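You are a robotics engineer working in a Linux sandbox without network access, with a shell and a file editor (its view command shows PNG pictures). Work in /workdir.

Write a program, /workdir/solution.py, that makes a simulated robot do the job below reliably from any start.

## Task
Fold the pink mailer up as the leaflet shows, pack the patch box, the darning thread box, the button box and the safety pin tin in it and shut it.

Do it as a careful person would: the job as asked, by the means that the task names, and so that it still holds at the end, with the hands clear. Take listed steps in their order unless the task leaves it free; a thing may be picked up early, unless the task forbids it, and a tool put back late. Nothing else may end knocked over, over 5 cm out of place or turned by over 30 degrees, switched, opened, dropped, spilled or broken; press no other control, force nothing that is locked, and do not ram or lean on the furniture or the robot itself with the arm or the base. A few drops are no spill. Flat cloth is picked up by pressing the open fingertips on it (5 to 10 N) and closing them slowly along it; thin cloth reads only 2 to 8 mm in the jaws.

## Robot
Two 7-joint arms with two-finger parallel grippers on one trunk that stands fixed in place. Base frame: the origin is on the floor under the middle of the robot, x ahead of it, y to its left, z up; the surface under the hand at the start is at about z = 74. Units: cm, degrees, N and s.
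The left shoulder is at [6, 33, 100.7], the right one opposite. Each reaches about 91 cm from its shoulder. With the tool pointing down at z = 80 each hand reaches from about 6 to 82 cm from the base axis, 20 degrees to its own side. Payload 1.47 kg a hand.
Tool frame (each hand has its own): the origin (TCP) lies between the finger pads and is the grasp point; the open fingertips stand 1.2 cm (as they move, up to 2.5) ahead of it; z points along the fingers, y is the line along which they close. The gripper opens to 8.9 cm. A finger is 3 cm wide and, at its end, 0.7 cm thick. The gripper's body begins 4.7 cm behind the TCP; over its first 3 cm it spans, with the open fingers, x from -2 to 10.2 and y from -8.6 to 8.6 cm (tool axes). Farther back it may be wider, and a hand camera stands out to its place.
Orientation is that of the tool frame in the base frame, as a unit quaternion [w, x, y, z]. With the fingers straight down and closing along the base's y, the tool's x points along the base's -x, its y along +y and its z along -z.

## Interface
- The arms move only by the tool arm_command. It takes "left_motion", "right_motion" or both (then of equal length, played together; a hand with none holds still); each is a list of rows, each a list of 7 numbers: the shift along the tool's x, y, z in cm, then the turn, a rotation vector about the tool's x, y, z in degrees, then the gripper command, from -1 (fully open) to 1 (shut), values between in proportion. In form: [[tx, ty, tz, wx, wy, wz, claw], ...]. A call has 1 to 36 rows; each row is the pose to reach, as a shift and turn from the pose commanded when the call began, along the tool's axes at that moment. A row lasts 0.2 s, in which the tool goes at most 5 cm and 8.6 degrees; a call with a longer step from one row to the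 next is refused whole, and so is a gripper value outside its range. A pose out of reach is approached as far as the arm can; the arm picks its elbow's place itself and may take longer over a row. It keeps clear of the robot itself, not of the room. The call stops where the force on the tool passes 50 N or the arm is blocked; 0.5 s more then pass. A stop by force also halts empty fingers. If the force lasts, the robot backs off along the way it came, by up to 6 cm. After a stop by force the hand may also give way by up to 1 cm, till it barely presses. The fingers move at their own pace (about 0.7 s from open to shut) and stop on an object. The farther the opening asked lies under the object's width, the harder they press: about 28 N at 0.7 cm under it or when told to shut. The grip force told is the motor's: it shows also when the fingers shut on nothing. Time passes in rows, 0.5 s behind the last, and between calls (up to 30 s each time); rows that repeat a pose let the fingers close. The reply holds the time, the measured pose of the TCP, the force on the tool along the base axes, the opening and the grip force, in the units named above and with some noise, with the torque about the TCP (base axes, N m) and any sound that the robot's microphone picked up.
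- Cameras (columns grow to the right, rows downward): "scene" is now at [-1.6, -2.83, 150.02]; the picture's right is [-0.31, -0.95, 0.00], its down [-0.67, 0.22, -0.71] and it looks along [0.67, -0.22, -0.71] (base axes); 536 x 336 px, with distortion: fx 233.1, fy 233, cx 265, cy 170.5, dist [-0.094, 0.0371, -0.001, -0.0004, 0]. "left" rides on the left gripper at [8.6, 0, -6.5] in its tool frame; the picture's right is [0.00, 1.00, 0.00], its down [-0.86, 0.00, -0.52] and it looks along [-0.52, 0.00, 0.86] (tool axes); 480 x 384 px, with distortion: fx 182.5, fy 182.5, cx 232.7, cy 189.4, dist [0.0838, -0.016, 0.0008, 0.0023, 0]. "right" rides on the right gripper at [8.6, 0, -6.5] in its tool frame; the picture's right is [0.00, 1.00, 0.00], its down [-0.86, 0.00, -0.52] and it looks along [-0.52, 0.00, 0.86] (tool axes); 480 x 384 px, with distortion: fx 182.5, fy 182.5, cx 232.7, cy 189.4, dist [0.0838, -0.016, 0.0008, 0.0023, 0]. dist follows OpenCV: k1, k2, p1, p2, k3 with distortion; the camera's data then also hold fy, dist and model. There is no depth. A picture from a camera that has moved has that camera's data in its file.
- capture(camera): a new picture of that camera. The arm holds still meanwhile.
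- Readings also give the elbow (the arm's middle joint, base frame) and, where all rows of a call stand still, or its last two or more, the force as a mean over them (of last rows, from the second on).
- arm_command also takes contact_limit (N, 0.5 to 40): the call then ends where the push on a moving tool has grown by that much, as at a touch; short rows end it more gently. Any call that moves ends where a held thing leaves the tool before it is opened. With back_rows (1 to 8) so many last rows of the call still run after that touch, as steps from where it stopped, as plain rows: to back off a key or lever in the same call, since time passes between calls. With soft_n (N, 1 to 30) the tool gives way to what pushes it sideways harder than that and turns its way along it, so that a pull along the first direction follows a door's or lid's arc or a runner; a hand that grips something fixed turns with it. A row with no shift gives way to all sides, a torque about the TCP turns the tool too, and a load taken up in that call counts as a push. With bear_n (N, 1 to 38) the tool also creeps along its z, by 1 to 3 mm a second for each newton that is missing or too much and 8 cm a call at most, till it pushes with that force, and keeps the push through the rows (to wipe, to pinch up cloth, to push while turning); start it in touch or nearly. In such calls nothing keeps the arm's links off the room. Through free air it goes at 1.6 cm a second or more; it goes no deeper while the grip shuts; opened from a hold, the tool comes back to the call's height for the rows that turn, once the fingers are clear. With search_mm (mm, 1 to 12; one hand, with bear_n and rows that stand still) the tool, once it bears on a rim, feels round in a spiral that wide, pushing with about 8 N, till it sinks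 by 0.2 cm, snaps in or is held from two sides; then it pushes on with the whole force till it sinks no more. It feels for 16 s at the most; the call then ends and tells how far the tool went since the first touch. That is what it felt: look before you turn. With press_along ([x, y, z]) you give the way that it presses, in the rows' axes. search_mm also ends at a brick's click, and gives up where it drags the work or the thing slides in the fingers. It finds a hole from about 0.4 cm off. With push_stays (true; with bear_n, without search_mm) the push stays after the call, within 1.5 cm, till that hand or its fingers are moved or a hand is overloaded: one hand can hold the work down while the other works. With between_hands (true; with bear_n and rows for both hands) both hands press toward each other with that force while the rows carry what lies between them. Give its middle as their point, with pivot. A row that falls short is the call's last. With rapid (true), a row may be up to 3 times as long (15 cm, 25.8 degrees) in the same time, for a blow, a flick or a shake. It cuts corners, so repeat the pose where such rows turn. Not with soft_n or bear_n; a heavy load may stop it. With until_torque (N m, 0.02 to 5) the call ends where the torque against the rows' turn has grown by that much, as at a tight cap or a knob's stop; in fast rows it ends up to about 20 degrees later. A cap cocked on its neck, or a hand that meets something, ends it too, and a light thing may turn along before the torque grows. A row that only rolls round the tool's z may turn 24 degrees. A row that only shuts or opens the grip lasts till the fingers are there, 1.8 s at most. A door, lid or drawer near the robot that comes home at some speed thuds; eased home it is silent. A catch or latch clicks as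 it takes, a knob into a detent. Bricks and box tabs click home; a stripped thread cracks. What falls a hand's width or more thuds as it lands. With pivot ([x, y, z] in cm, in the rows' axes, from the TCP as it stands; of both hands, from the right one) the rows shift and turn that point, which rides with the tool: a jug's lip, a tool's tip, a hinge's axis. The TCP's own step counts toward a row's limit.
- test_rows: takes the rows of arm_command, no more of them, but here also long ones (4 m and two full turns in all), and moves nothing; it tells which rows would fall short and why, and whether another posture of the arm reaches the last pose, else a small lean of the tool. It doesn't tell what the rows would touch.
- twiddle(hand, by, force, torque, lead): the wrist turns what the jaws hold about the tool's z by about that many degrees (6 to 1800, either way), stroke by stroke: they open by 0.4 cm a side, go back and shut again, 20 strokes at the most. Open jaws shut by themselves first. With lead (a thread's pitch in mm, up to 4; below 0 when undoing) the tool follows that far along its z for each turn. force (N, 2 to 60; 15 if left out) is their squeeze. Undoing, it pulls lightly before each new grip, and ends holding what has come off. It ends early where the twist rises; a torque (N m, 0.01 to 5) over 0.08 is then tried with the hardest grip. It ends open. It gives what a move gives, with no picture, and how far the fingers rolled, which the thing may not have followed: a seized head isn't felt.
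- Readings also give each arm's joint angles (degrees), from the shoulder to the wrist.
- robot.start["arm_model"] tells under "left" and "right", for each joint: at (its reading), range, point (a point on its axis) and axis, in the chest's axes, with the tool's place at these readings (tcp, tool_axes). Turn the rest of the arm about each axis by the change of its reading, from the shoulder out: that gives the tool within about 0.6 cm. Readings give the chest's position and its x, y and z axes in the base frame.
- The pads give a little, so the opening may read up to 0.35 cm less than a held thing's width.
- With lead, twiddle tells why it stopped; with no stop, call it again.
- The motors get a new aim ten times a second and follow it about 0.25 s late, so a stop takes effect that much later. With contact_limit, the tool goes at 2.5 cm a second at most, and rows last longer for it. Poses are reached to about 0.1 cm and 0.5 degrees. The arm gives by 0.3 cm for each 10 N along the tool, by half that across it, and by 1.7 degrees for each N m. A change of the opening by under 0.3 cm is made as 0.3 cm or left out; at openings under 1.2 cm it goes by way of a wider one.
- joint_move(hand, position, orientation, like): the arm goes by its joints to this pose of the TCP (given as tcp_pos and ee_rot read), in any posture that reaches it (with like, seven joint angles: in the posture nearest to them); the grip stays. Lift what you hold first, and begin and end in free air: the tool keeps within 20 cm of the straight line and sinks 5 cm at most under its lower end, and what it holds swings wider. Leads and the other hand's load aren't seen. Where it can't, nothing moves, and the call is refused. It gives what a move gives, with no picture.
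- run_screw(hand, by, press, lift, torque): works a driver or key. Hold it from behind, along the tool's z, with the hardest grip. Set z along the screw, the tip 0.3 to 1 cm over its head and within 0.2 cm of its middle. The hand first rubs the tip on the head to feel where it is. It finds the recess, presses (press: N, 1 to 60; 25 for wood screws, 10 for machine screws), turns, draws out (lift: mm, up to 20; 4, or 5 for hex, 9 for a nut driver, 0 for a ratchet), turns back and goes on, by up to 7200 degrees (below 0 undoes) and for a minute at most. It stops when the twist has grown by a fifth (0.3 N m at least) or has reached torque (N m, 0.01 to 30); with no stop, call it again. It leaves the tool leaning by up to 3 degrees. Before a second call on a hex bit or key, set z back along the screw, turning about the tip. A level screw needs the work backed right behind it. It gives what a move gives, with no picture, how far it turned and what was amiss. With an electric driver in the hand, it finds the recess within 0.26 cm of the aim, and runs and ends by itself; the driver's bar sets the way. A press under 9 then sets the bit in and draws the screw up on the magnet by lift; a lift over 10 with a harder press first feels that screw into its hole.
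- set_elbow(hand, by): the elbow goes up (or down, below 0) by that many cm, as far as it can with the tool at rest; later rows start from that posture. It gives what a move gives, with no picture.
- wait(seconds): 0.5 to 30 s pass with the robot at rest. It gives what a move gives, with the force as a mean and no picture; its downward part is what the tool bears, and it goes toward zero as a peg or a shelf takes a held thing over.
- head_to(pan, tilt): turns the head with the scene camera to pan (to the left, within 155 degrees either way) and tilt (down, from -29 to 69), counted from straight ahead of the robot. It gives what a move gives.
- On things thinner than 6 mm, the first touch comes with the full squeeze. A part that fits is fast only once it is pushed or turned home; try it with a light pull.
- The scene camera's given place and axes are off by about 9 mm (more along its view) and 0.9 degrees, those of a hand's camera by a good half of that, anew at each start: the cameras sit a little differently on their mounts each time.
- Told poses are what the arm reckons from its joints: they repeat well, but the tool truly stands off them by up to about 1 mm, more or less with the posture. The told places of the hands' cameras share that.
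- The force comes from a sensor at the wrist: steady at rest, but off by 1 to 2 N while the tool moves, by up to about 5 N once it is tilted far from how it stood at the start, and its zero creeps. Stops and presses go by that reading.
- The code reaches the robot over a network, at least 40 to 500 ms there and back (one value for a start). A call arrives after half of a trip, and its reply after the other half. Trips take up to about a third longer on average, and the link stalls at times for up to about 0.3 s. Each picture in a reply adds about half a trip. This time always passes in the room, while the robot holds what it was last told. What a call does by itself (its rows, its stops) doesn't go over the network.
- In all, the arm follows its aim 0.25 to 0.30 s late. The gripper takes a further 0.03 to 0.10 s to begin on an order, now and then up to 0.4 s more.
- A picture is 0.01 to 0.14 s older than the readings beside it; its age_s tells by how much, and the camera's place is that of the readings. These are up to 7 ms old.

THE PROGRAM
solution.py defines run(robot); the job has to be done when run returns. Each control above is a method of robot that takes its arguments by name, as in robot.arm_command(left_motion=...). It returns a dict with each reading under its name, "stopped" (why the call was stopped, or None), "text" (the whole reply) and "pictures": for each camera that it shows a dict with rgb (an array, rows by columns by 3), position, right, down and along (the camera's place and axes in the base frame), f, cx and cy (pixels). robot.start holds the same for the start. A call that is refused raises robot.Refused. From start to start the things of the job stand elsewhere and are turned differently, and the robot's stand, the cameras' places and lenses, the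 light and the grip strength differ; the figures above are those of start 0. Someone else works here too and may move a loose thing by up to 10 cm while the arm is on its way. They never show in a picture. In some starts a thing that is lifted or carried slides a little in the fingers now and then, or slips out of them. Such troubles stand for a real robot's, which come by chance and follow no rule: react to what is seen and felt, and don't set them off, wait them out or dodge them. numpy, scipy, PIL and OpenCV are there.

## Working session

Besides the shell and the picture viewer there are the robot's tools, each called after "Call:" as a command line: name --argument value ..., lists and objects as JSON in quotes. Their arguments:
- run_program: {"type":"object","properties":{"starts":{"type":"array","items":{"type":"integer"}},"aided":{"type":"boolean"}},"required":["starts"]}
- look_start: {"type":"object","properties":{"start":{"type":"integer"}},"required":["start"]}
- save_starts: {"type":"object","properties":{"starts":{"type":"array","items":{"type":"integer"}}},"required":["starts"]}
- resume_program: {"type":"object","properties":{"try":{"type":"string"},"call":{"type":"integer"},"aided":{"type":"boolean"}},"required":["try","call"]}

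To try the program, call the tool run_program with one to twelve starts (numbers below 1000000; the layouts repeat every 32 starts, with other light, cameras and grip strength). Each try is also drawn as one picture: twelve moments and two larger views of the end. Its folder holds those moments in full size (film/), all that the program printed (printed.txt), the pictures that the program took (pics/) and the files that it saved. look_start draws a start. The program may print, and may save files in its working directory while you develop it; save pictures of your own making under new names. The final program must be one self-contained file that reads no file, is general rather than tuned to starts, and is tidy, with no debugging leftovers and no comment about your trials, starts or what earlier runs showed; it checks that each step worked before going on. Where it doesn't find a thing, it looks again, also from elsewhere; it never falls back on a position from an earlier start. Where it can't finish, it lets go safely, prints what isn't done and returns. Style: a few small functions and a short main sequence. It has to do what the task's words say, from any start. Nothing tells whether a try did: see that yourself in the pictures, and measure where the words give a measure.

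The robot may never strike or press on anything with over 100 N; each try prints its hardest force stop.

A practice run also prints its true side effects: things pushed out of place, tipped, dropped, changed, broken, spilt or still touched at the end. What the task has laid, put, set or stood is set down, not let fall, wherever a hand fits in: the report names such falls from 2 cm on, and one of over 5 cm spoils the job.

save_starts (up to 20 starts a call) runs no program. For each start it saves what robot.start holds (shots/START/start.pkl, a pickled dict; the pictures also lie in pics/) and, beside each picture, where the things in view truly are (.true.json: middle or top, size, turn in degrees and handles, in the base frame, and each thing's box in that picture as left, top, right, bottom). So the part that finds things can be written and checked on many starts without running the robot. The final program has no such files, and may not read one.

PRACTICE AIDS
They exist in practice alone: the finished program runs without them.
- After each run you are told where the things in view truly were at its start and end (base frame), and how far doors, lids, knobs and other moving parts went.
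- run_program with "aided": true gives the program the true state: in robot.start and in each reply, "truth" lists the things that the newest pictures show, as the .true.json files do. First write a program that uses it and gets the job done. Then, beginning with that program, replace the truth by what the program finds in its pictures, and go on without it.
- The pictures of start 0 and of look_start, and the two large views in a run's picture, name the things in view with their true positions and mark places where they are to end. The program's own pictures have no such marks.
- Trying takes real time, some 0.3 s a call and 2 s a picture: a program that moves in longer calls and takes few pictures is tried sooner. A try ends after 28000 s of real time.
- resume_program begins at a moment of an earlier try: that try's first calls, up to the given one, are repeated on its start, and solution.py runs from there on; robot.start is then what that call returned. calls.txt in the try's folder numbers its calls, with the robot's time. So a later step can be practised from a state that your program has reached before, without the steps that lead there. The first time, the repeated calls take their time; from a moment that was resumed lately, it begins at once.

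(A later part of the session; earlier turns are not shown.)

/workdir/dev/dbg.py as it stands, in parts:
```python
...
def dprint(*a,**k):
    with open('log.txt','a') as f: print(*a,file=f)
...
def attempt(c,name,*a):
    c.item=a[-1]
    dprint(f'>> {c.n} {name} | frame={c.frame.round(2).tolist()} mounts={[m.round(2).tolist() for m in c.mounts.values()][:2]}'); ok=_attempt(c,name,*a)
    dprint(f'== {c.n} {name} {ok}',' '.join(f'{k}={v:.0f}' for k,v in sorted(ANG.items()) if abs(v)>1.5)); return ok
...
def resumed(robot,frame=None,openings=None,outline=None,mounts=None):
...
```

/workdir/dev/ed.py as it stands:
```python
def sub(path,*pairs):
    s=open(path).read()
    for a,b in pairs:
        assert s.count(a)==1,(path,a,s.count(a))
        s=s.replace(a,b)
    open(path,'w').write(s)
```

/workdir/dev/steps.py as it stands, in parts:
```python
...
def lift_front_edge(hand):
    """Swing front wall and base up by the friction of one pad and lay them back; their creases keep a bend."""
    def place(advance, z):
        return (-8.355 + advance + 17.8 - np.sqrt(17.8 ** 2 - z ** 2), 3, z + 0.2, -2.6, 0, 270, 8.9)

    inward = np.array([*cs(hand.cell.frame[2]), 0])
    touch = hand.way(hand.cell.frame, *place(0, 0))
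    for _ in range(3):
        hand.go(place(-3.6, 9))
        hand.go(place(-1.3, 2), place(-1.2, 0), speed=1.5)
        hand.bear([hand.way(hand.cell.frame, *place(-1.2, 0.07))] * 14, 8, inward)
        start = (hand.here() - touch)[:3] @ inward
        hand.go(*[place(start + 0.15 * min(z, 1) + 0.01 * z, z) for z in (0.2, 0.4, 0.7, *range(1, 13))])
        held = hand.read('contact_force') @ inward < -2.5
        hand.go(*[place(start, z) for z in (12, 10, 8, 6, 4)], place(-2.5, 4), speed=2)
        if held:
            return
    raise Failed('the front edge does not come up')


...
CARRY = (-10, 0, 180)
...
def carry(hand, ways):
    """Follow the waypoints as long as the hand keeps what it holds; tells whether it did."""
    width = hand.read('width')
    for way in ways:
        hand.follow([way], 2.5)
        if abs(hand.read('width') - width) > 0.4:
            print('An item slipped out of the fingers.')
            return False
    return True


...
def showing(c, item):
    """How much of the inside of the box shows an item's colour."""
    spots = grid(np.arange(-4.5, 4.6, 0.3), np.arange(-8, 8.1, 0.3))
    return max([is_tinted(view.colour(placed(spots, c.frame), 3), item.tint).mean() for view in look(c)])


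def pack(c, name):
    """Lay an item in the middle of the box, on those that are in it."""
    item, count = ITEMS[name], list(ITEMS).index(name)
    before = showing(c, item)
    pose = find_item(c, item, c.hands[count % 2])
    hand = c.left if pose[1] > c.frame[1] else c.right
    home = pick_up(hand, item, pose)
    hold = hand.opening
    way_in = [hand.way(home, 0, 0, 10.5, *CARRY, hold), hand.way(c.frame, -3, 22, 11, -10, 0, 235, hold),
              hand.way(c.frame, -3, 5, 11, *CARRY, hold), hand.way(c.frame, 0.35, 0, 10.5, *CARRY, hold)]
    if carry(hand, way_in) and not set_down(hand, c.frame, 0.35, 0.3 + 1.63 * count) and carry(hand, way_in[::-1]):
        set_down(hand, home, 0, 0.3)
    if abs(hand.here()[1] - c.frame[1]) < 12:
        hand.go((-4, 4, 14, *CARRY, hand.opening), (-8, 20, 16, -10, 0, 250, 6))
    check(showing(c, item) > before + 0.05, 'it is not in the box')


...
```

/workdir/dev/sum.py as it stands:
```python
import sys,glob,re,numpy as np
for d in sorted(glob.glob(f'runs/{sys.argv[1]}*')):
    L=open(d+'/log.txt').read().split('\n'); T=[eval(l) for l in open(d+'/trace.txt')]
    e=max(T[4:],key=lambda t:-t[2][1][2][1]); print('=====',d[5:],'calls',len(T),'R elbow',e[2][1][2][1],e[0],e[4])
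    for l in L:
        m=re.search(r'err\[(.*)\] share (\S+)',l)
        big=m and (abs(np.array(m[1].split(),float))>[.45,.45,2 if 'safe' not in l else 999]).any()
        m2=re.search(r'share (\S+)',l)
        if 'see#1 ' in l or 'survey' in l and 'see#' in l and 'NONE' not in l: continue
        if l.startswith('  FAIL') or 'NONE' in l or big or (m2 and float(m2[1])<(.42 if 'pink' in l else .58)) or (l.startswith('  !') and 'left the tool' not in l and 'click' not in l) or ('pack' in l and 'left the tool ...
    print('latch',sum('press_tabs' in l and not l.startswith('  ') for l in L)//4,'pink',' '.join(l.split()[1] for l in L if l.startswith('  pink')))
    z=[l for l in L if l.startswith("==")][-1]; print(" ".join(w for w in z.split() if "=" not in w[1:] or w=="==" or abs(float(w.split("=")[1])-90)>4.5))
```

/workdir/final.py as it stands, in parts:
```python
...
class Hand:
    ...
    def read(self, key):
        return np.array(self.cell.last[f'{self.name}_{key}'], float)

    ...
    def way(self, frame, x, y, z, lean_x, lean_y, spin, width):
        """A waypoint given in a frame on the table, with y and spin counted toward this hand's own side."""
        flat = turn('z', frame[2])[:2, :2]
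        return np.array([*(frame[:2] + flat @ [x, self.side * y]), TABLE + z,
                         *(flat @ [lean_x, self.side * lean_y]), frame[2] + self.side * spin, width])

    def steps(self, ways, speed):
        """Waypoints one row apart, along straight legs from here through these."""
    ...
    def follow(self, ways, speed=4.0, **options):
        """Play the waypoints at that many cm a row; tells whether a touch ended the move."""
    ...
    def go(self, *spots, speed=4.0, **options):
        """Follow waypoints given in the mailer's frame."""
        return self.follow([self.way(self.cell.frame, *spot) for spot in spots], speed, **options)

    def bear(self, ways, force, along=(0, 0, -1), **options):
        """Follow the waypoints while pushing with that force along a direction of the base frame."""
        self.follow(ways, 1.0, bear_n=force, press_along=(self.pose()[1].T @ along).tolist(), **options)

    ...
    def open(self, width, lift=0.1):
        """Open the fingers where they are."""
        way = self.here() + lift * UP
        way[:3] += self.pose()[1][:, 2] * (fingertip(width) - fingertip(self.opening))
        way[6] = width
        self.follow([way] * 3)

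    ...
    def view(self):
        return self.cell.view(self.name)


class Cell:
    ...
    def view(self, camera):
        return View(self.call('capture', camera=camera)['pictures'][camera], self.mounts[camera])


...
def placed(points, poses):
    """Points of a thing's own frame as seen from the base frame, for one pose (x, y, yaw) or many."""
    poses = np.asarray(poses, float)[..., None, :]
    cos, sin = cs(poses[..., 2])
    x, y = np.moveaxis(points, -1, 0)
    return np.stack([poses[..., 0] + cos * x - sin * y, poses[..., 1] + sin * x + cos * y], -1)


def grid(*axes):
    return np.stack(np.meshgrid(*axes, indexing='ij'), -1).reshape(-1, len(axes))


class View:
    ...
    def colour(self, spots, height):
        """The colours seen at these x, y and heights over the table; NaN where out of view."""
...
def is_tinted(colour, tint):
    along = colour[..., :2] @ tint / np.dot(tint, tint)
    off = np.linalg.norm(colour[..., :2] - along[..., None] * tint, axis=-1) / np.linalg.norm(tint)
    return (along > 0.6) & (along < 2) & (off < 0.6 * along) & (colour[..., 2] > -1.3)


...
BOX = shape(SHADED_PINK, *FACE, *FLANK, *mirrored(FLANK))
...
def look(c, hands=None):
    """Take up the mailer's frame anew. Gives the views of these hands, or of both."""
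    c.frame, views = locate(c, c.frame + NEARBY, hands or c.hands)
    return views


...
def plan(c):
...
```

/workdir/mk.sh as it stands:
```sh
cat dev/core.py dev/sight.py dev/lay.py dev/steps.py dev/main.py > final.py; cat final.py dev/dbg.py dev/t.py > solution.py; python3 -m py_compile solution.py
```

View /workdir/runs/070_start67/film.png

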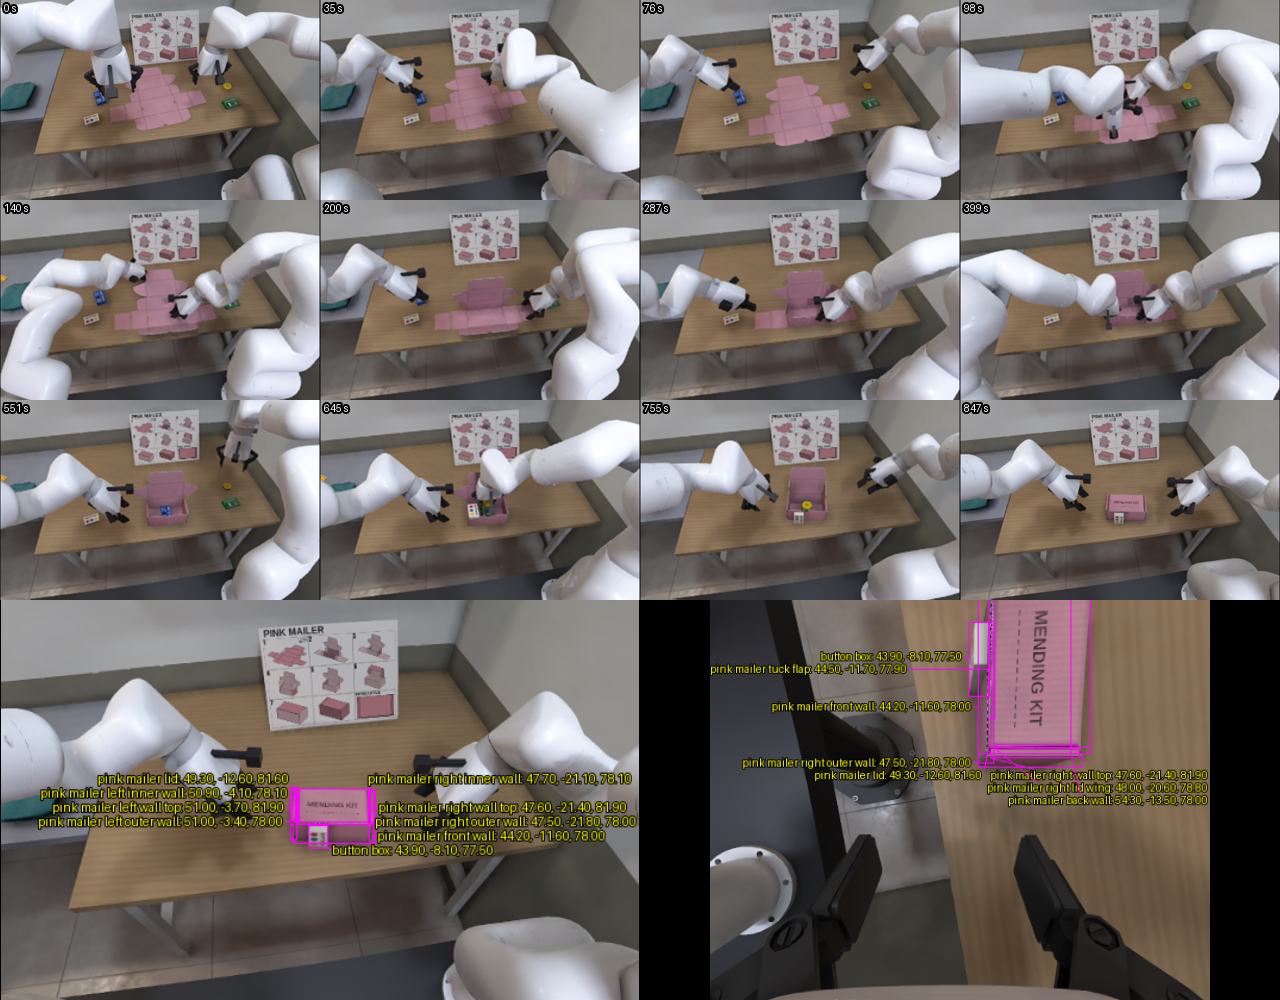

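```bash
cd /workdir && for f in runs/0[56]*/log.txt runs/07*/log.txt; do grep -B1 -H "left the tool" $f | grep -B1 -E "carry<|set_down<|pack " | grep -v "^--" | cut -c1-150; done | grep -v 067_ | head -70; ls -d runs/06[2-8]* runs/07* | wc -l; cat tmp/ib.py; sed -n '/start the back crease |/,/== .* start the back crease/p' runs/070_start64/log.txt | cut -c1-170
```

```text
runs/058_start7/log.txt-#274 pack L[ 0.9 36.8 10.5] F[0.3 0.7 0.4] 
runs/058_start7/log.txt:  !274 pack heard: thud | stopped in row 3 (left hand): the held thing left the tool
runs/062_start33/log.txt-#300 pack R[  5.2 -34.2  10.5] F[ 0.3 -0.3  0.2] 
runs/062_start33/log.txt:  !300 pack stopped in row 6 (right hand): the held thing left the tool
runs/066_start54/log.txt-#253 pack R[ -3.3 -26.5  10.7] F[ 0.  -0.7  0.2] 
runs/066_start54/log.txt:  !253 pack stopped in row 8 (right hand): the held thing left the tool
runs/066_start54/log.txt-#272 pack R[ -5.1 -24.   10.8] F[ 0.1 -0.7  0. ] 
runs/066_start54/log.txt:  !272 pack heard: thud | stopped in row 7 (right hand): the held thing left the tool
runs/068_start60/log.txt-#309 carry<pack R[ -0.4 -33.9  10.7] F[-0.8  0.2  0.1] 
runs/068_start60/log.txt:  !309 carry<pack heard: thud | stopped in row 6 (right hand): the held thing left the tool
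runs/068_start62/log.txt-#260 carry<pack R[ -3.2 -34.9  10.6] F[-0.6  0.1  0.3] 
runs/068_start62/log.txt:  !260 carry<pack heard: thud | stopped in row 5 (right hand): the held thing left the tool
runs/070_start64/log.txt-#335 carry<pack R[ 10.7 -26.4  10.7] F[-0.2  0.3 -1.1] 
runs/070_start64/log.txt:  !335 carry<pack heard: thud | stopped in row 4 (right hand): the held thing left the tool
runs/070_start67/log.txt-#237 carry<pack L[-2.  22.8 11. ] F[0.6 0.4 0. ] 
runs/070_start67/log.txt:  !237 carry<pack stopped in row 19 (left hand): the held thing left the tool
runs/070_start67/log.txt-#313 carry<pack L[-3.1  5.  11. ] F[0.7 0.5 0.2] 
runs/070_start67/log.txt:  !313 carry<pack stopped in row 9 (left hand): the held thing left the tool
runs/070_start72/log.txt-#230 carry<pack L[-3.1 22.1 11.1] F[ 0.5  0.7 -0.3] 
runs/070_start72/log.txt:  !230 carry<pack stopped in row 22 (left hand): the held thing left the tool
50
import sys,time; __name__='m'
exec(open('dev/vw.py').read())
np.set_printoptions(precision=2,suppress=True,linewidth=200)
R={}; ims=[]
for d in [d for r in sys.argv[1:] for d in sorted(glob.glob(f'runs/{r}*'))]:
    V={v[0]:v for v in load(d[5:])}
    for n,what in re.findall(r'== (\d+) (?:pack the |fold and latch the )(\w+) .*True',open(d+'/log.txt').read()):
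        if what=='left': continue
        k=next((i for i,x in enumerate(ITEMS) if x.startswith(what)),-1); vs=[V[int(n)-1],V[int(n)]]; W=[mk(v) for v in vs]
        P=placed(grid(np.arange(-4.5,4.6,.3),np.arange(-8,8.1,.3)),vs[0][4])
        for j,it in enumerate(ITEMS.values()):
            if j>=k: R.setdefault((j,j==k),[]).append(round(float(max(is_tinted(w.colour(P,3),it.tint).mean() for w in W)),3))
        if len(ims)<8 and k>=0 and d[-1] in '45': ims.append(np.hstack([w.picture['rgb'][:200,a:a+240,::-1] for w,a in zip(W,(20,200))]))
for k,v in sorted(R.items()): print(k,np.sort(v)[:6] if k[1] else np.sort(v)[-6:])
cv2.imwrite('tmp/m.png',np.vstack([np.hstack(ims[i:i+2]) for i in range(0,8,2)]))
>> 37 start the back crease | frame=[49.59, -3.98, -0.06] mounts=[[0.81, 0.24, -0.63, -0.21, 0.06, -0.13], [-0.36, -0.43, 0.14, 0.16, 0.21, 0.78]]
#38 start_back_crease L[-12.1   8.   14. ] F[ 0.3  0.1 -0.1] 
#39 pin<start_back_crease R[ 9.4 -0.  10.1] F[ 0.1 -0.2 -0.2] 
#40 pin<start_back_crease R[ 9.3 -0.   1.7] F[ 0.2 -0.1 -0.3] 
#41 press<pin R[9.4 0.  1.1] F[-8.5 -5.1 30.9] w4.87 
#42 press<pin R[9.2 0.  1.1] F[-2.9  0.5 32.9] w4.83 
#43 lift_front_edge<start_back_crease L[-9.5  3.   9.2] F[ 0.2 -0.4  0. ] 
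#44 lift_front_edge<start_back_crease L[-9.5  3.   0.2] F[-0.1  0.2  0. ] 
#45 lift_front_edge<start_back_crease L[-6.4  3.   0.5] F[-0.6 -0.   3.9] fW=-2
#46 lift_front_edge<start_back_crease L[-1.6  3.  12. ] F[ 0.4 -0.2 -0.4] 
#47 lift_front_edge<start_back_crease L[-10.4   3.    4.3] F[ 0.1 -0.1 -0.2] 
#48 lift_front_edge<start_back_crease L[-9.5  3.   9.2] F[ 0.4 -0.1 -0.1] 
#49 lift_front_edge<start_back_crease L[-9.6  3.   0.2] F[ 0.5 -0.2  0. ] 
#50 lift_front_edge<start_back_crease L[-6.6  2.9  0.4] F[-2.7 -0.1  4.8] 
#51 lift_front_edge<start_back_crease L[-1.6  3.1 12.1] F[ 0.1 -0.1 -0.2] 
#52 lift_front_edge<start_back_crease L[-10.4   3.    4.1] F[ 0.3  0.1 -0.3] 
#53 lift_front_edge<start_back_crease L[-9.4  3.   9.1] F[ 0.2 -0.2 -0.3] 
#54 lift_front_edge<start_back_crease L[-9.6  3.1  0.2] F[ 0.2 -0.2 -0.2] 
#55 lift_front_edge<start_back_crease L[-6.4  2.9  0.4] F[-2.7  0.1  4.7] 
#56 lift_front_edge<start_back_crease L[-1.6  3.  12. ] F[-0.2 -0.5  0. ] 
#57 lift_front_edge<start_back_crease L[-10.4   3.1   4.2] F[ 0.3 -0.2 -0.4] 
#58 rise<let_go L[-10.4   3.   19. ] F[-0.1 -0.3 -0.2] 
#59 park<let_go JM 
#60 open<let_go R[9.1 0.1 0.8] F[ 1.8  6.2 21.1] w6.64 
#61 rise<let_go R[ 8.8 -0.5  8.5] F[ 0.2  0.2 -0.2] 
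  !61 rise<let_go stopped in row 3 (right hand): the held thing left the tool
#62 rise<let_go R[ 9.1  0.2 19. ] F[ 0.4 -0.3 -0.2] 
#63 park<let_go JM 
  see#65 pink [49.5 -4.2 -0.4] err[-0.03 -0.1  -0.37] share 1.00 locate<look
#66 start_back_crease L[-12.    8.   13.9] F[0.2 0.2 0. ] 
#67 pin<start_back_crease R[ 9.4  0.  10. ] F[ 0.2 -0.1 -0.1] 
#68 pin<start_back_crease R[ 9.3 -0.1  1.7] F[ 0.3 -0.1 -0.1] 
#69 press<pin R[9.5 0.1 1.1] F[-11.   -5.4  31.6] w4.87 
#70 press<pin R[9.3 0.1 1.1] F[-1.8  1.8 33.1] w4.72 
#71 lift_front_edge<start_back_crease L[-9.6  2.9  9.2] F[ 0.3 -0.5  0.3] 
#72 lift_front_edge<start_back_crease L[-9.6  3.1  0.3] F[ 0.3 -0.4 -0.1] 
#73 lift_front_edge<start_back_crease L[-8.2  3.   0.2] F[-9.2  0.4  3.5] fW=-1
#74 lift_front_edge<start_back_crease L[-3.2  3.  12.5] F[-5.7  1.1  3.7] LoW=4 RoW=4 bW=38 fW=11 dM[1.3 0.1 0.4] tilt38
#75 lift_front_edge<start_back_crease L[-10.    3.1   4. ] F[ 0.  -0.4  0.1] bW=12 fW=1 dM[0.3 0.2 0.4] tilt12
== 75 start the back crease True LoW=2 RoW=3 bW=12
```

```bash
cd /workdir && python3 - <<'EOF'
exec(open('dev/ed.py').read())
sub('dev/steps.py',('''    """How much of the inside of the box shows an item's colour."""
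    spots = grid(np.arange(-4.5, 4.6, 0.3), np.arange(-8, 8.1, 0.3))
    return max([is_tinted(view.colour(placed(spots, c.frame), 3), item.tint).mean() for view in look(c)])
''','''    """How much of the inside of the box shows an item's colour from straight above."""
    look(c)
    c.left.go((-4, 8, 14, 0, 0, 270, 0), speed=2)
    colours = c.left.view().colour(placed(grid(np.arange(-4.5, 4.6, 0.3), np.arange(-8, 8.1, 0.3)), c.frame), 3)
    c.left.go((*c.lookout, 0))
    return is_tinted(colours, item.tint).mean()
'''),('''hand.way(c.frame, -3, 22, 11, -10, 0, 235, hold),
              hand.way(c.frame, -3, 5, 11, *CARRY, hold), hand.way(c.frame, 0.35, 0, 10.5, *CARRY, hold)]
''','''hand.way(c.frame, -1.5, 21, 10.5, *CARRY, hold),
              hand.way(c.frame, 0.35, 0, 10.5, *CARRY, hold)]
'''),("        hand.follow([way], 2.5)\n","        hand.follow([way], 3)\n"),
('''    for _ in range(3):
        hand.go(place(-3.6, 9))
        hand.go(place(-1.3, 2), place(-1.2, 0), speed=1.5)
        hand.bear([hand.way(hand.cell.frame, *place(-1.2, 0.07))] * 14, 8, inward)
''','''    for lower in (0, 0.1, 0.2):
        hand.go(place(-3.6, 9))
        hand.go(place(-1.3, 2), place(-1.2, -lower), speed=1.5)
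        hand.bear([hand.way(hand.cell.frame, *place(-1.2, 0.07 - lower))] * 14, 8, inward)
'''))
EOF
cat >> dev/dbg.py <<'EOF'
_showing=showing
def showing(c,item):
    v=_showing(c,item); dprint(f'  show#{c.n} {v:.3f}'); return v
EOF
cat >> dev/sum.py <<'EOF'
    print('show',' '.join(l.split()[1] for l in L if l.startswith('  show')),'| dM',[l[:110] for l in L if 'dM' in l and ('pack' in l or 'showing' in l)][:2])
EOF
cat > dev/t.py <<'EOF'
def run(robot):
    c=resumed(robot,None,None,BOX,MOUNTS)
    todo=plan(c)[9:13]
    while todo and attempt(c,*todo[0]): todo.pop(0)
EOF
grep -h ">> .* pack the patch" runs/070_start67/log.txt runs/070_start108/log.txt
```

```text
>> 221 pack the patch box | frame=[46.95, -12.42, -2.78] mounts=[[0.03, 0.06, -0.44, 0.17, 0.53, 0.28], [0.19, 0.03, 0.12, -0.12, 0.49, -0.18]]
>> 297 pack the patch box | frame=[49.78, -1.34, 0.93] mounts=[[0.27, -0.1, 0.15, -0.19, 0.36, -0.38], [-0.05, -0.13, -0.24, 0.5, 0.38, 0.61]]
```

```bash
cd /workdir && : > dev/t.py && sh mk.sh && sed -i 's/\[l\[:110\] for l in L/[l[:110] for l in L/' dev/sum.py && python3 -c "import ast;ast.parse(open('solution.py').read())"
```

```text
(no output)
```

Call:
run_program --starts '[67,64,102,73,90,77]' --aided true

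```text
start 67: the program ran to its end; ended at 829 s after 421 calls; force stops 0; side effects: none; picture: runs/071_start67/film.png
truly, at the start (base frame, cm): pink mailer middle [53.9, -9.6, 74.1], turned -84.0 degrees; patch box middle [63.3, 21.2, 74.8], turned -162.0 degrees; pink mailer inside top [54.3, -9.6, 74.3], turned -84.0 degrees; darning thread box middle [49.1, -47.8, 74.8], turned -81.0 degrees; button box middle [49.4, 24.4, 74.8], turned -76.0 degrees; safety pin tin middle [61.0, -50.2, 74.8], turned -165.0 degrees; pink mailer right front ear middle [46.3, -21.8, 74.1], turned to -0.0 degrees (shut 90.0, open 0.0); pink mailer right wall top middle [55.7, -26.9, 74.1], turned to 0.0 degrees (shut 90.0, open 0.0); pink mailer right inner wall middle [56.2, -31.0, 74.1], turned to 0.0 degrees (shut 90.0, open 0.0); pink mailer right outer wall middle [55.3, -22.7, 74.1], turned to -0.0 degrees (shut 90.0, open 0.0); pink mailer front wall middle [45.0, -10.6, 74.1], turned to 0.0 degrees (shut 90.0, open 0.0); pink mailer right back ear middle [63.9, -19.9, 74.1], turned to 0.0 degrees (shut 90.0, open 0.0); pink mailer left front ear middle [43.9, 0.7, 74.1], turned to -0.0 degrees (shut 90.0, open 0.0); pink mailer back wall middle [62.9, -8.7, 74.1], turned to -0.0 degrees (shut 90.0, open 0.0); pink mailer left wall top middle [52.0, 7.7, 74.1], turned to 0.0 degrees (shut 90.0, open 0.0); pink mailer left outer wall middle [52.5, 3.5, 74.1], turned to -0.0 degrees (shut 90.0, open 0.0)
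truly, at the end (base frame, cm): pink mailer left wall top middle [46.8, -3.0, 81.9], turned to 87.4 degrees (shut 90.0, open 0.0); pink mailer right wall top middle [46.3, -21.1, 81.9], turned to 89.3 degrees (shut 90.0, open 0.0); pink mailer left lid wing middle [47.1, -4.0, 78.9], turned to 91.6 degrees (shut 90.0, open 0.0); pink mailer right outer wall middle [46.2, -21.4, 78.0], turned to 89.7 degrees (shut 90.0, open 0.0); pink mailer right lid wing middle [46.5, -20.2, 78.9], turned to 90.8 degrees (shut 90.0, open 0.0); pink mailer left outer wall middle [46.9, -2.7, 78.0], turned to 89.7 degrees (shut 90.0, open 0.0); pink mailer right inner wall middle [46.3, -20.7, 78.1], turned to 90.2 degrees (shut 90.0, open 0.0); pink mailer lid middle [46.6, -12.1, 81.7], turned to 90.8 degrees (shut 90.0, open 0.0); pink mailer front wall middle [41.4, -11.9, 78.0], turned to 89.3 degrees (shut 90.0, open 0.0); pink mailer tuck flap middle [41.7, -11.9, 78.0], turned to 88.9 degrees (shut 90.0, open 0.0); pink mailer back wall middle [51.6, -12.2, 78.0], turned to 91.0 degrees (shut 90.0, open 0.0)
truly, parts that move: pink mailer right front ear turns from 90 (shut) to 0 (open) degrees: -0 at the start, -25.8 to 149.3 on the way, 89.5 at the end; pink mailer right wall top turns from 90 (shut) to 0 (open) degrees: 0 at the start, -0.9 to 98 on the way, 89.3 at the end; pink mailer right inner wall turns from 90 (shut) to 0 (open) degrees: 0 at the start, 0 to 109.4 on the way, 90.2 at the end; pink mailer right outer wall turns from 90 (shut) to 0 (open) degrees: -0 at the start, -0 to 90.3 on the way, 89.7 at the end; pink mailer front wall turns from 90 (shut) to 0 (open) degrees: 0 at the start, 0 to 147.6 on the way, 89.3 at the end; pink mailer right back ear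 turns from 90 (shut) to 0 (open) degrees: 0 at the start, -67.5 to 141.8 on the way, 89.5 at the end; pink mailer left front ear turns from 90 (shut) to 0 (open) degrees: -0 at the start, -25.8 to 149.9 on the way, 89.5 at the end; pink mailer back wall turns from 90 (shut) to 0 (open) degrees: -0 at the start, -0 to 160.8 on the way, 91 at the end
The mailer is folded, packed and shut.

start 64: the program ran to its end; ended at 919 s after 441 calls; force stops 0; side effects: none; picture: runs/071_start64/film.png
truly, at the start (base frame, cm): pink mailer middle [56.8, -5.0, 74.1], turned -90.0 degrees; patch box middle [69.4, 27.9, 74.8], turned 165.0 degrees; pink mailer inside top [57.2, -5.0, 74.3], turned -90.0 degrees; darning thread box middle [56.3, -39.1, 74.8], turned -70.0 degrees; button box middle [52.5, 28.9, 74.8], turned -16.0 degrees; safety pin tin middle [67.7, -34.7, 74.8], turned -20.0 degrees; pink mailer right inner wall middle [56.8, -26.5, 74.1], turned to 0.0 degrees (shut 90.0, open 0.0); pink mailer right wall top middle [56.8, -22.4, 74.1], turned to 0.0 degrees (shut 90.0, open 0.0); pink mailer right front ear middle [48.0, -16.3, 74.1], turned to -0.0 degrees (shut 90.0, open 0.0); pink mailer right outer wall middle [56.8, -18.2, 74.1], turned to -0.0 degrees (shut 90.0, open 0.0); pink mailer right back ear middle [65.7, -16.3, 74.1], turned to 0.0 degrees (shut 90.0, open 0.0); pink mailer left front ear middle [47.9, 6.3, 74.1], turned to -0.0 degrees (shut 90.0, open 0.0); pink mailer front wall middle [47.8, -5.0, 74.1], turned to -0.0 degrees (shut 90.0, open 0.0); pink mailer left inner wall middle [56.8, 16.5, 74.1], turned to 0.0 degrees (shut 90.0, open 0.0); pink mailer left wall top middle [56.8, 12.4, 74.1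], turned to 0.0 degrees (shut 90.0, open 0.0); pink mailer left outer wall middle [56.8, 8.2, 74.1], turned to -0.0 degrees (shut 90.0, open 0.0)
truly, at the end (base frame, cm): pink mailer right wall top middle [49.3, -13.1, 81.9], turned to 88.7 degrees (shut 90.0, open 0.0); pink mailer left wall top middle [50.2, 4.9, 81.9], turned to 88.3 degrees (shut 90.0, open 0.0); pink mailer right outer wall middle [49.3, -13.4, 78.0], turned to 89.7 degrees (shut 90.0, open 0.0); pink mailer right lid wing middle [49.6, -12.2, 78.8], turned to 91.5 degrees (shut 90.0, open 0.0); pink mailer right inner wall middle [49.3, -12.7, 78.1], turned to 90.7 degrees (shut 90.0, open 0.0); pink mailer left outer wall middle [50.2, 5.3, 78.0], turned to 89.7 degrees (shut 90.0, open 0.0); pink mailer left lid wing middle [50.4, 4.0, 78.8], turned to 91.7 degrees (shut 90.0, open 0.0); pink mailer left inner wall middle [50.2, 4.6, 78.1], turned to 91.1 degrees (shut 90.0, open 0.0); pink mailer lid middle [49.8, -4.1, 81.6], turned to 91.5 degrees (shut 90.0, open 0.0); pink mailer front wall middle [44.6, -3.8, 78.0], turned to 89.3 degrees (shut 90.0, open 0.0); pink mailer tuck flap middle [44.9, -3.8, 77.9], turned to 88.2 degrees (shut 90.0, open 0.0); pink mailer back wall middle [54.8, -4.3, 78.0], turned to 91.0 degrees (shut 90.0, open 0.0)
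truly, parts that move: pink mailer right inner wall turns from 90 (shut) to 0 (open) degrees: 0 at the start, 0 to 109.3 on the way, 90.7 at the end; pink mailer right wall top turns from 90 (shut) to 0 (open) degrees: 0 at the start, -0.9 to 97.9 on the way, 88.7 at the end; pink mailer right front ear turns from 90 (shut) to 0 (open) degrees: -0 at the start, -26.9 to 146.6 on the way, 89.5 at the end; pink mailer right outer wall turns from 90 (shut) to 0 (open) degrees: -0 at the start, -0 to 90.3 on the way, 89.7 at the end; pink mailer right back ear turns from 90 (shut) to 0 (open) degrees: 0 at the start, -69.1 to 146.1 on the way, 89.5 at the end; pink mailer left front ear turns from 90 (shut) to 0 (open) degrees: -0 at the start, -26.9 to 151.1 on the way, 89.5 at the end; pink mailer front wall turns from 90 (shut) to 0 (open) degrees: -0 at the start, -0.2 to 148 on the way, 89.3 at the end; pink mailer left inner wall turns from 90 (shut) to 0 (open) degrees: 0 at the start, 0 to 109 on the way, 91.1 at the end
An item slipped out of the fingers.
Trouble trying to pack the button box: it is not in the box.
The mailer is folded, packed and shut.

start 102: the program ran to its end; ended at 866 s after 447 calls; force stops 0; side effects: none; picture: runs/071_start102/film.png
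truly, at the start (base frame, cm): pink mailer middle [51.8, -10.0, 74.1], turned -90.0 degrees; patch box middle [62.0, 20.5, 74.8], turned 78.0 degrees; pink mailer inside top [52.2, -10.0, 74.3], turned -90.0 degrees; darning thread box middle [51.5, -51.9, 74.8], turned 149.0 degrees; button box middle [51.7, 23.3, 74.8], turned 98.0 degrees; safety pin tin middle [62.6, -38.9, 74.8], turned 93.0 degrees; pink mailer left inner wall middle [51.8, 11.5, 74.1], turned to 0.0 degrees (shut 90.0, open 0.0); pink mailer right inner wall middle [51.8, -31.5, 74.1], turned to 0.0 degrees (shut 90.0, open 0.0); pink mailer left wall top middle [51.8, 7.4, 74.1], turned to 0.0 degrees (shut 90.0, open 0.0); pink mailer left front ear middle [42.9, 1.3, 74.1], turned to -0.0 degrees (shut 90.0, open 0.0); pink mailer left outer wall middle [51.8, 3.2, 74.1], turned to -0.0 degrees (shut 90.0, open 0.0); pink mailer right wall top middle [51.8, -27.4, 74.1], turned to 0.0 degrees (shut 90.0, open 0.0); pink mailer right outer wall middle [51.8, -23.2, 74.1], turned to -0.0 degrees (shut 90.0, open 0.0); pink mailer right front ear middle [43.0, -21.3, 74.1], turned to -0.0 degrees (shut 90.0, open 0.0); pink mailer left back ear middle [60.6, 1.3, 74.1], turned to 0.0 degrees (shut 90.0, open 0.0); pink mailer right back ear middle [60.7, -21.3, 74.1], turned to 0.0 degrees (shut 90.0, open 0.0)
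truly, at the end (base frame, cm): pink mailer right wall top middle [46.1, -19.0, 81.9], turned to 87.9 degrees (shut 90.0, open 0.0); pink mailer left wall top middle [48.7, -1.1, 81.9], turned to 87.1 degrees (shut 90.0, open 0.0); pink mailer right outer wall middle [46.1, -19.3, 78.0], turned to 89.7 degrees (shut 90.0, open 0.0); pink mailer right lid wing middle [46.6, -18.1, 78.8], turned to 91.5 degrees (shut 90.0, open 0.0); pink mailer left outer wall middle [48.8, -0.8, 78.0], turned to 89.7 degrees (shut 90.0, open 0.0); pink mailer right inner wall middle [46.2, -18.6, 78.1], turned to 91.5 degrees (shut 90.0, open 0.0); pink mailer left lid wing middle [48.8, -2.1, 78.8], turned to 92.9 degrees (shut 90.0, open 0.0); pink mailer lid middle [47.5, -10.0, 81.6], turned to 91.5 degrees (shut 90.0, open 0.0); pink mailer front wall middle [42.3, -9.3, 78.0], turned to 89.3 degrees (shut 90.0, open 0.0); pink mailer tuck flap middle [42.6, -9.3, 77.9], turned to 88.2 degrees (shut 90.0, open 0.0); pink mailer back wall middle [52.5, -10.8, 78.0], turned to 91.0 degrees (shut 90.0, open 0.0)
truly, parts that move: pink mailer left inner wall turns from 90 (shut) to 0 (open) degrees: 0 at the start, 0 to 107.3 on the way, 92.4 at the end; pink mailer right inner wall turns from 90 (shut) to 0 (open) degrees: 0 at the start, 0 to 110.6 on the way, 91.5 at the end; pink mailer left wall top turns from 90 (shut) to 0 (open) degrees: 0 at the start, 0 to 96 on the way, 87.1 at the end; pink mailer left front ear turns from 90 (shut) to 0 (open) degrees: -0 at the start, -24.2 to 154.7 on the way, 89.5 at the end; pink mailer left outer wall turns from 90 (shut) to 0 (open) degrees: -0 at the start, -0 to 90.3 on the way, 89.7 at the end; pink mailer right wall top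 turns from 90 (shut) to 0 (open) degrees: 0 at the start, -0.9 to 97.9 on the way, 87.9 at the end; pink mailer right outer wall turns from 90 (shut) to 0 (open) degrees: -0 at the start, -0 to 90.2 on the way, 89.7 at the end; pink mailer right front ear turns from 90 (shut) to 0 (open) degrees: -0 at the start, -24.2 to 148.6 on the way, 89.5 at the end
An item slipped out of the fingers.
Trouble trying to pack the darning thread box: it is not in the box.
The mailer is folded, packed and shut.

start 73: the program ran to its end; ended at 868 s after 413 calls; force stops 0; side effects: none; picture: runs/071_start73/film.png
truly, at the start (base frame, cm): pink mailer middle [51.8, 10.0, 74.1], turned -90.0 degrees; patch box middle [64.0, 49.4, 74.8], turned -63.0 degrees; pink mailer inside top [52.2, 10.0, 74.3], turned -90.0 degrees; darning thread box middle [46.7, -27.6, 74.8], turned -97.0 degrees; button box middle [50.3, 41.7, 74.8], turned -167.0 degrees; safety pin tin middle [57.9, -24.0, 74.8], turned -49.0 degrees; pink mailer right inner wall middle [51.8, -11.5, 74.1], turned to 0.0 degrees (shut 90.0, open 0.0); pink mailer right wall top middle [51.8, -7.4, 74.1], turned to 0.0 degrees (shut 90.0, open 0.0); pink mailer right front ear middle [42.9, -1.3, 74.1], turned to -0.0 degrees (shut 90.0, open 0.0); pink mailer right outer wall middle [51.8, -3.2, 74.1], turned to -0.0 degrees (shut 90.0, open 0.0); pink mailer left front ear middle [42.9, 21.3, 74.1], turned to -0.0 degrees (shut 90.0, open 0.0); pink mailer right back ear middle [60.7, -1.3, 74.1], turned to 0.0 degrees (shut 90.0, open 0.0); pink mailer left wall top middle [51.8, 27.4, 74.1], turned to 0.0 degrees (shut 90.0, open 0.0); pink mailer left inner wall middle [51.8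, 31.5, 74.1], turned to 0.0 degrees (shut 90.0, open 0.0); pink mailer left outer wall middle [51.8, 23.2, 74.1], turned to -0.0 degrees (shut 90.0, open 0.0); pink mailer front wall middle [42.8, 10.0, 74.1], turned to -0.0 degrees (shut 90.0, open 0.0)
truly, at the end (base frame, cm): pink mailer right wall top middle [46.2, 0.0, 81.9], turned to 88.6 degrees (shut 90.0, open 0.0); pink mailer left wall top middle [46.6, 18.0, 81.9], turned to 89.2 degrees (shut 90.0, open 0.0); pink mailer right outer wall middle [46.2, -0.4, 78.0], turned to 89.7 degrees (shut 90.0, open 0.0); pink mailer right lid wing middle [46.5, 0.9, 78.8], turned to 91.4 degrees (shut 90.0, open 0.0); pink mailer right inner wall middle [46.2, 0.4, 78.1], turned to 90.8 degrees (shut 90.0, open 0.0); pink mailer left outer wall middle [46.6, 18.3, 78.0], turned to 89.7 degrees (shut 90.0, open 0.0); pink mailer left lid wing middle [46.9, 17.0, 78.8], turned to 92.9 degrees (shut 90.0, open 0.0); pink mailer lid middle [46.4, 9.0, 81.6], turned to 91.5 degrees (shut 90.0, open 0.0); pink mailer front wall middle [41.2, 9.1, 78.0], turned to 89.3 degrees (shut 90.0, open 0.0); pink mailer tuck flap middle [41.5, 9.1, 77.9], turned to 88.2 degrees (shut 90.0, open 0.0); pink mailer back wall middle [51.5, 8.9, 78.0], turned to 91.0 degrees (shut 90.0, open 0.0)
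truly, parts that move: pink mailer right inner wall turns from 90 (shut) to 0 (open) degrees: 0 at the start, 0 to 107.5 on the way, 90.8 at the end; pink mailer right wall top turns from 90 (shut) to 0 (open) degrees: 0 at the start, -0.9 to 98 on the way, 88.6 at the end; pink mailer right front ear turns from 90 (shut) to 0 (open) degrees: -0 at the start, -27.8 to 150 on the way, 89.5 at the end; pink mailer right outer wall turns from 90 (shut) to 0 (open) degrees: -0 at the start, -0 to 90.3 on the way, 89.7 at the end; pink mailer left front ear turns from 90 (shut) to 0 (open) degrees: -0 at the start, -27.8 to 152.4 on the way, 89.5 at the end; pink mailer right back ear turns from 90 (shut) to 0 (open) degrees: 0 at the start, -69.9 to 146 on the way, 89.5 at the end; pink mailer left wall top turns from 90 (shut) to 0 (open) degrees: 0 at the start, 0 to 97.1 on the way, 89.2 at the end; pink mailer left inner wall turns from 90 (shut) to 0 (open) degrees: 0 at the start, -0.1 to 110.5 on the way, 90.3 at the end
The mailer is folded, packed and shut.

start 90: the program ran to its end; ended at 867 s after 427 calls; force stops 0; side effects: none; picture: runs/071_start90/film.png
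truly, at the start (base frame, cm): pink mailer middle [51.8, 16.8, 74.1], turned -148.0 degrees; patch box middle [54.8, 40.2, 74.8], turned -117.0 degrees; pink mailer inside top [52.0, 16.4, 74.3], turned -148.0 degrees; darning thread box middle [46.2, -29.0, 74.8], turned 55.0 degrees; button box middle [41.2, 49.3, 74.8], turned -132.0 degrees; safety pin tin middle [57.7, -25.0, 74.8], turned -22.0 degrees; pink mailer right lid wing middle [51.8, -4.1, 74.1], turned to 0.0 degrees (shut 90.0, open 0.0); pink mailer right back ear middle [46.9, 3.3, 74.1], turned to 0.0 degrees (shut 90.0, open 0.0); pink mailer right wall top middle [37.1, 7.6, 74.1], turned to 0.0 degrees (shut 90.0, open 0.0); pink mailer right inner wall middle [33.6, 5.4, 74.1], turned to 0.0 degrees (shut 90.0, open 0.0); pink mailer lid middle [61.2, 1.6, 74.1], turned to -0.0 degrees (shut 90.0, open 0.0); pink mailer right outer wall middle [40.6, 9.8, 74.1], turned to -0.0 degrees (shut 90.0, open 0.0); pink mailer tuck flap middle [65.7, -5.6, 74.1], turned to -0.0 degrees (shut 90.0, open 0.0); pink mailer back wall middle [56.6, 9.1, 74.1], turned to -0.0 degrees (shut 90.0, open 0.0); pink mailer right front ear middle [37.6, 18.3, 74.1], turned to -0.0 degrees (shut 90.0, open 0.0); pink mailer front wall middle [47.1, 24.4, 74.1], turned to 0.0 degrees (shut 90.0, open 0.0)
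truly, at the end (base frame, cm): pink mailer right wall top middle [46.3, -3.5, 81.9], turned to 88.4 degrees (shut 90.0, open 0.0); pink mailer left wall top middle [45.9, 14.6, 81.9], turned to 88.7 degrees (shut 90.0, open 0.0); pink mailer right outer wall middle [46.3, -3.8, 78.0], turned to 89.7 degrees (shut 90.0, open 0.0); pink mailer right lid wing middle [46.5, -2.5, 78.8], turned to 91.7 degrees (shut 90.0, open 0.0); pink mailer right inner wall middle [46.3, -3.1, 78.1], turned to 91.0 degrees (shut 90.0, open 0.0); pink mailer left outer wall middle [45.9, 14.9, 78.0], turned to 89.7 degrees (shut 90.0, open 0.0); pink mailer left lid wing middle [46.2, 13.7, 78.8], turned to 91.6 degrees (shut 90.0, open 0.0); pink mailer left inner wall middle [45.9, 14.2, 78.1], turned to 90.8 degrees (shut 90.0, open 0.0); pink mailer lid middle [46.1, 5.6, 81.6], turned to 91.5 degrees (shut 90.0, open 0.0); pink mailer front wall middle [40.9, 5.5, 78.0], turned to 89.3 degrees (shut 90.0, open 0.0); pink mailer tuck flap middle [41.2, 5.5, 77.9], turned to 88.2 degrees (shut 90.0, open 0.0); pink mailer back wall middle [51.2, 5.7, 78.0], turned to 91.0 degrees (shut 90.0, open 0.0)
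truly, parts that move: pink mailer right lid wing turns from 90 (shut) to 0 (open) degrees: 0 at the start, 0 to 159 on the way, 91.7 at the end; pink mailer right back ear turns from 90 (shut) to 0 (open) degrees: 0 at the start, -67.7 to 145.7 on the way, 89.5 at the end; pink mailer right wall top turns from 90 (shut) to 0 (open) degrees: 0 at the start, -0.8 to 98 on the way, 88.4 at the end; pink mailer right inner wall turns from 90 (shut) to 0 (open) degrees: 0 at the start, 0 to 109.4 on the way, 91 at the end; pink mailer lid turns from 90 (shut) to 0 (open) degrees: -0 at the start, -1.1 to 91.5 on the way, 91.5 at the end; pink mailer right outer wall turns from 90 (shut) to 0 (open) degrees: -0 at the start, -0 to 90.3 on the way, 89.7 at the end; pink mailer tuck flap turns from 90 (shut) to 0 (open) degrees: -0 at the start, -0 to 127.2 on the way, 88.2 at the end; pink mailer back wall turns from 90 (shut) to 0 (open) degrees: -0 at the start, -0 to 159.9 on the way, 91 at the end
The mailer is folded, packed and shut.

start 77: the program ran to its end; ended at 1010 s after 494 calls; force stops 0; side effects: none; picture: runs/071_start77/film.png
truly, at the start (base frame, cm): pink mailer middle [58.9, -7.7, 74.1], turned 137.0 degrees; patch box middle [63.9, 19.6, 74.8], turned -3.0 degrees; pink mailer inside top [58.6, -8.0, 74.3], turned 137.0 degrees; darning thread box middle [50.5, -42.3, 74.8], turned -96.0 degrees; button box middle [48.5, 20.1, 74.8], turned 155.0 degrees; safety pin tin middle [63.5, -40.6, 74.8], turned -173.0 degrees; pink mailer right inner wall middle [43.2, 6.9, 74.1], turned to 0.0 degrees (shut 90.0, open 0.0); pink mailer right wall top middle [46.2, 4.1, 74.1], turned to 0.0 degrees (shut 90.0, open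 0.0); pink mailer tuck flap middle [40.9, -27.0, 74.1], turned to -0.0 degrees (shut 90.0, open 0.0); pink mailer right outer wall middle [49.3, 1.3, 74.1], turned to -0.0 degrees (shut 90.0, open 0.0); pink mailer lid middle [46.7, -20.8, 74.1], turned to -0.0 degrees (shut 90.0, open 0.0); pink mailer right front ear middle [56.7, 6.4, 74.1], turned to -0.0 degrees (shut 90.0, open 0.0); pink mailer right lid wing middle [38.8, -13.1, 74.1], turned to 0.0 degrees (shut 90.0, open 0.0); pink mailer right back ear middle [44.6, -6.5, 74.1], turned to 0.0 degrees (shut 90.0, open 0.0); pink mailer left lid wing middle [54.9, -28.2, 74.1], turned to 0.0 degrees (shut 90.0, open 0.0); pink mailer back wall middle [52.8, -14.3, 74.1], turned to -0.0 degrees (shut 90.0, open 0.0)
truly, at the end (base frame, cm): pink mailer right wall top middle [44.4, -20.1, 81.9], turned to 89.4 degrees (shut 90.0, open 0.0); pink mailer left wall top middle [46.4, -2.2, 81.9], turned to 87.2 degrees (shut 90.0, open 0.0); pink mailer right outer wall middle [44.3, -20.4, 78.0], turned to 89.7 degrees (shut 90.0, open 0.0); pink mailer right lid wing middle [44.7, -19.3, 78.8], turned to 90.7 degrees (shut 90.0, open 0.0); pink mailer right inner wall middle [44.4, -19.7, 78.1], turned to 90.1 degrees (shut 90.0, open 0.0); pink mailer left outer wall middle [46.4, -1.8, 78.0], turned to 89.7 degrees (shut 90.0, open 0.0); pink mailer left lid wing middle [46.6, -3.0, 78.8], turned to 90.9 degrees (shut 90.0, open 0.0); pink mailer left inner wall middle [46.4, -2.5, 78.1], turned to 92.2 degrees (shut 90.0, open 0.0); pink mailer lid middle [45.4, -11.1, 81.6], turned to 91.5 degrees (shut 90.0, open 0.0); pink mailer front wall middle [40.2, -10.5, 78.0], turned to 89.3 degrees (shut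 90.0, open 0.0); pink mailer tuck flap middle [40.5, -10.6, 77.9], turned to 88.2 degrees (shut 90.0, open 0.0); pink mailer back wall middle [50.4, -11.7, 78.0], turned to 91.0 degrees (shut 90.0, open 0.0)
truly, parts that move: pink mailer right inner wall turns from 90 (shut) to 0 (open) degrees: 0 at the start, 0 to 103.3 on the way, 90.1 at the end; pink mailer right wall top turns from 90 (shut) to 0 (open) degrees: 0 at the start, -1 to 98.2 on the way, 89.4 at the end; pink mailer tuck flap turns from 90 (shut) to 0 (open) degrees: -0 at the start, -1 to 125.3 on the way, 88.2 at the end; pink mailer right outer wall turns from 90 (shut) to 0 (open) degrees: -0 at the start, -0 to 90.2 on the way, 89.7 at the end; pink mailer lid turns from 90 (shut) to 0 (open) degrees: -0 at the start, -0.6 to 91.5 on the way, 91.5 at the end; pink mailer right front ear turns from 90 (shut) to 0 (open) degrees: -0 at the start, -26 to 149.5 on the way, 89.5 at the end; pink mailer right lid wing turns from 90 (shut) to 0 (open) degrees: 0 at the start, 0 to 158 on the way, 90.7 at the end; pink mailer right back ear turns from 90 (shut) to 0 (open) degrees: 0 at the start, -52.9 to 145.4 on the way, 89.5 at the end
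An item slipped out of the fingers.
Trouble trying to pack the button box: it is not in the box.
The mailer is folded, packed and shut.
```

```bash
cd /workdir && python3 dev/sum.py 071
```

```text
===== 071_start102 calls 447 R elbow -39.6 265 lower<pick_up
  see#256 darn [ 51.2 -52.  148.2] err[-0.26 -0.11 -0.75] share 0.51 find_item<pack
  see#259 darn [ 51.5 -52.1 148.2] err[ 0.03 -0.24 -0.75] share 0.56 pick_up<pack
  !268 carry<pack heard: thud | stopped in row 5 (right hand): the held thing left the tool
  FAIL#276 it is not in the box
  see#285 darn [ 50.4 -49.8 168.6] err[-0.16 -0.17 -0.4 ] share 0.56 find_item<pack
latch 2 pink 1.00 0.00 0.00 0.00 0.00 0.00 0.00 0.00 0.00 0.00 0.00 0.00
== 447 shut the lid True
show 0.000 0.251 0.000 0.000 0.000 0.181 0.053 0.213 0.011 0.173 | dM []
===== 071_start64 calls 441 R elbow -37.41 210 park<locate
  !293 carry<pack heard: thud | stopped in row 6 (left hand): the held thing left the tool
  FAIL#301 it is not in the box
latch 2 pink 1.00 0.00 0.00 0.00 0.00 0.00 0.00 0.00 0.00 0.00 0.00 0.00
== 441 shut the lid True
show 0.000 0.222 0.000 0.182 0.037 0.039 0.044 0.211 0.010 0.174 | dM []
===== 071_start67 calls 421 R elbow -38.1 189 park<locate
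latch 2 pink 1.00 0.00 0.00 0.00 0.00 0.00 0.00 0.00 0.00 0.00 0.00 0.00
== 421 shut the lid True
show 0.000 0.234 0.000 0.193 0.051 0.223 0.009 0.173 | dM []
===== 071_start73 calls 413 R elbow -35.1 384 park<locate
latch 2 pink 1.00 0.00 0.00 0.00 0.00 0.00 0.00 0.00 0.00 0.00 0.00 0.00
== 413 shut the lid True
show 0.000 0.216 0.000 0.158 0.047 0.229 0.010 0.169 | dM []
===== 071_start77 calls 494 R elbow -39.4 40 push_blank<lay_square
  !346 carry<pack heard: thud | stopped in row 4 (left hand): the held thing left the tool
  FAIL#354 it is not in the box
latch 2 pink 1.00 0.00 0.00 0.00 0.00 0.00 0.00 0.00 0.00 0.00 0.00 0.00
== 494 shut the lid True
show 0.000 0.236 0.000 0.171 0.058 0.056 0.061 0.251 0.009 0.168 | dM []
===== 071_start90 calls 427 R elbow -35.6 288 showing<showing
  see#5 pink NONE locate<survey
latch 2 pink 1.00 0.00 0.00 0.00 0.00 0.00 0.00 0.00 0.00 0.00 0.00 0.00
== 427 shut the lid True
show 0.000 0.237 0.000 0.195 0.032 0.207 0.010 0.180 | dM []
```

```bash
cd /workdir && python3 dev/vi.py 071_start102:darn:256 071_start102:darn:259 070_start66:darn:238
```

```text
071_start102:darn:256 true likeness [0.40238416] along [0.64 0.85 1.02] col [-0.63 -0.19 -0.26] tinted 0.96
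071_start102:darn:259 true likeness [0.39449666] along [0.29 0.65 0.75] col [-0.48  0.02  0.14] tinted 0.6
070_start66:darn:238 true likeness [0.26904747] along [0.45 0.74 1.23] col [-0.57  0.03  0.58] tinted 0.44
```

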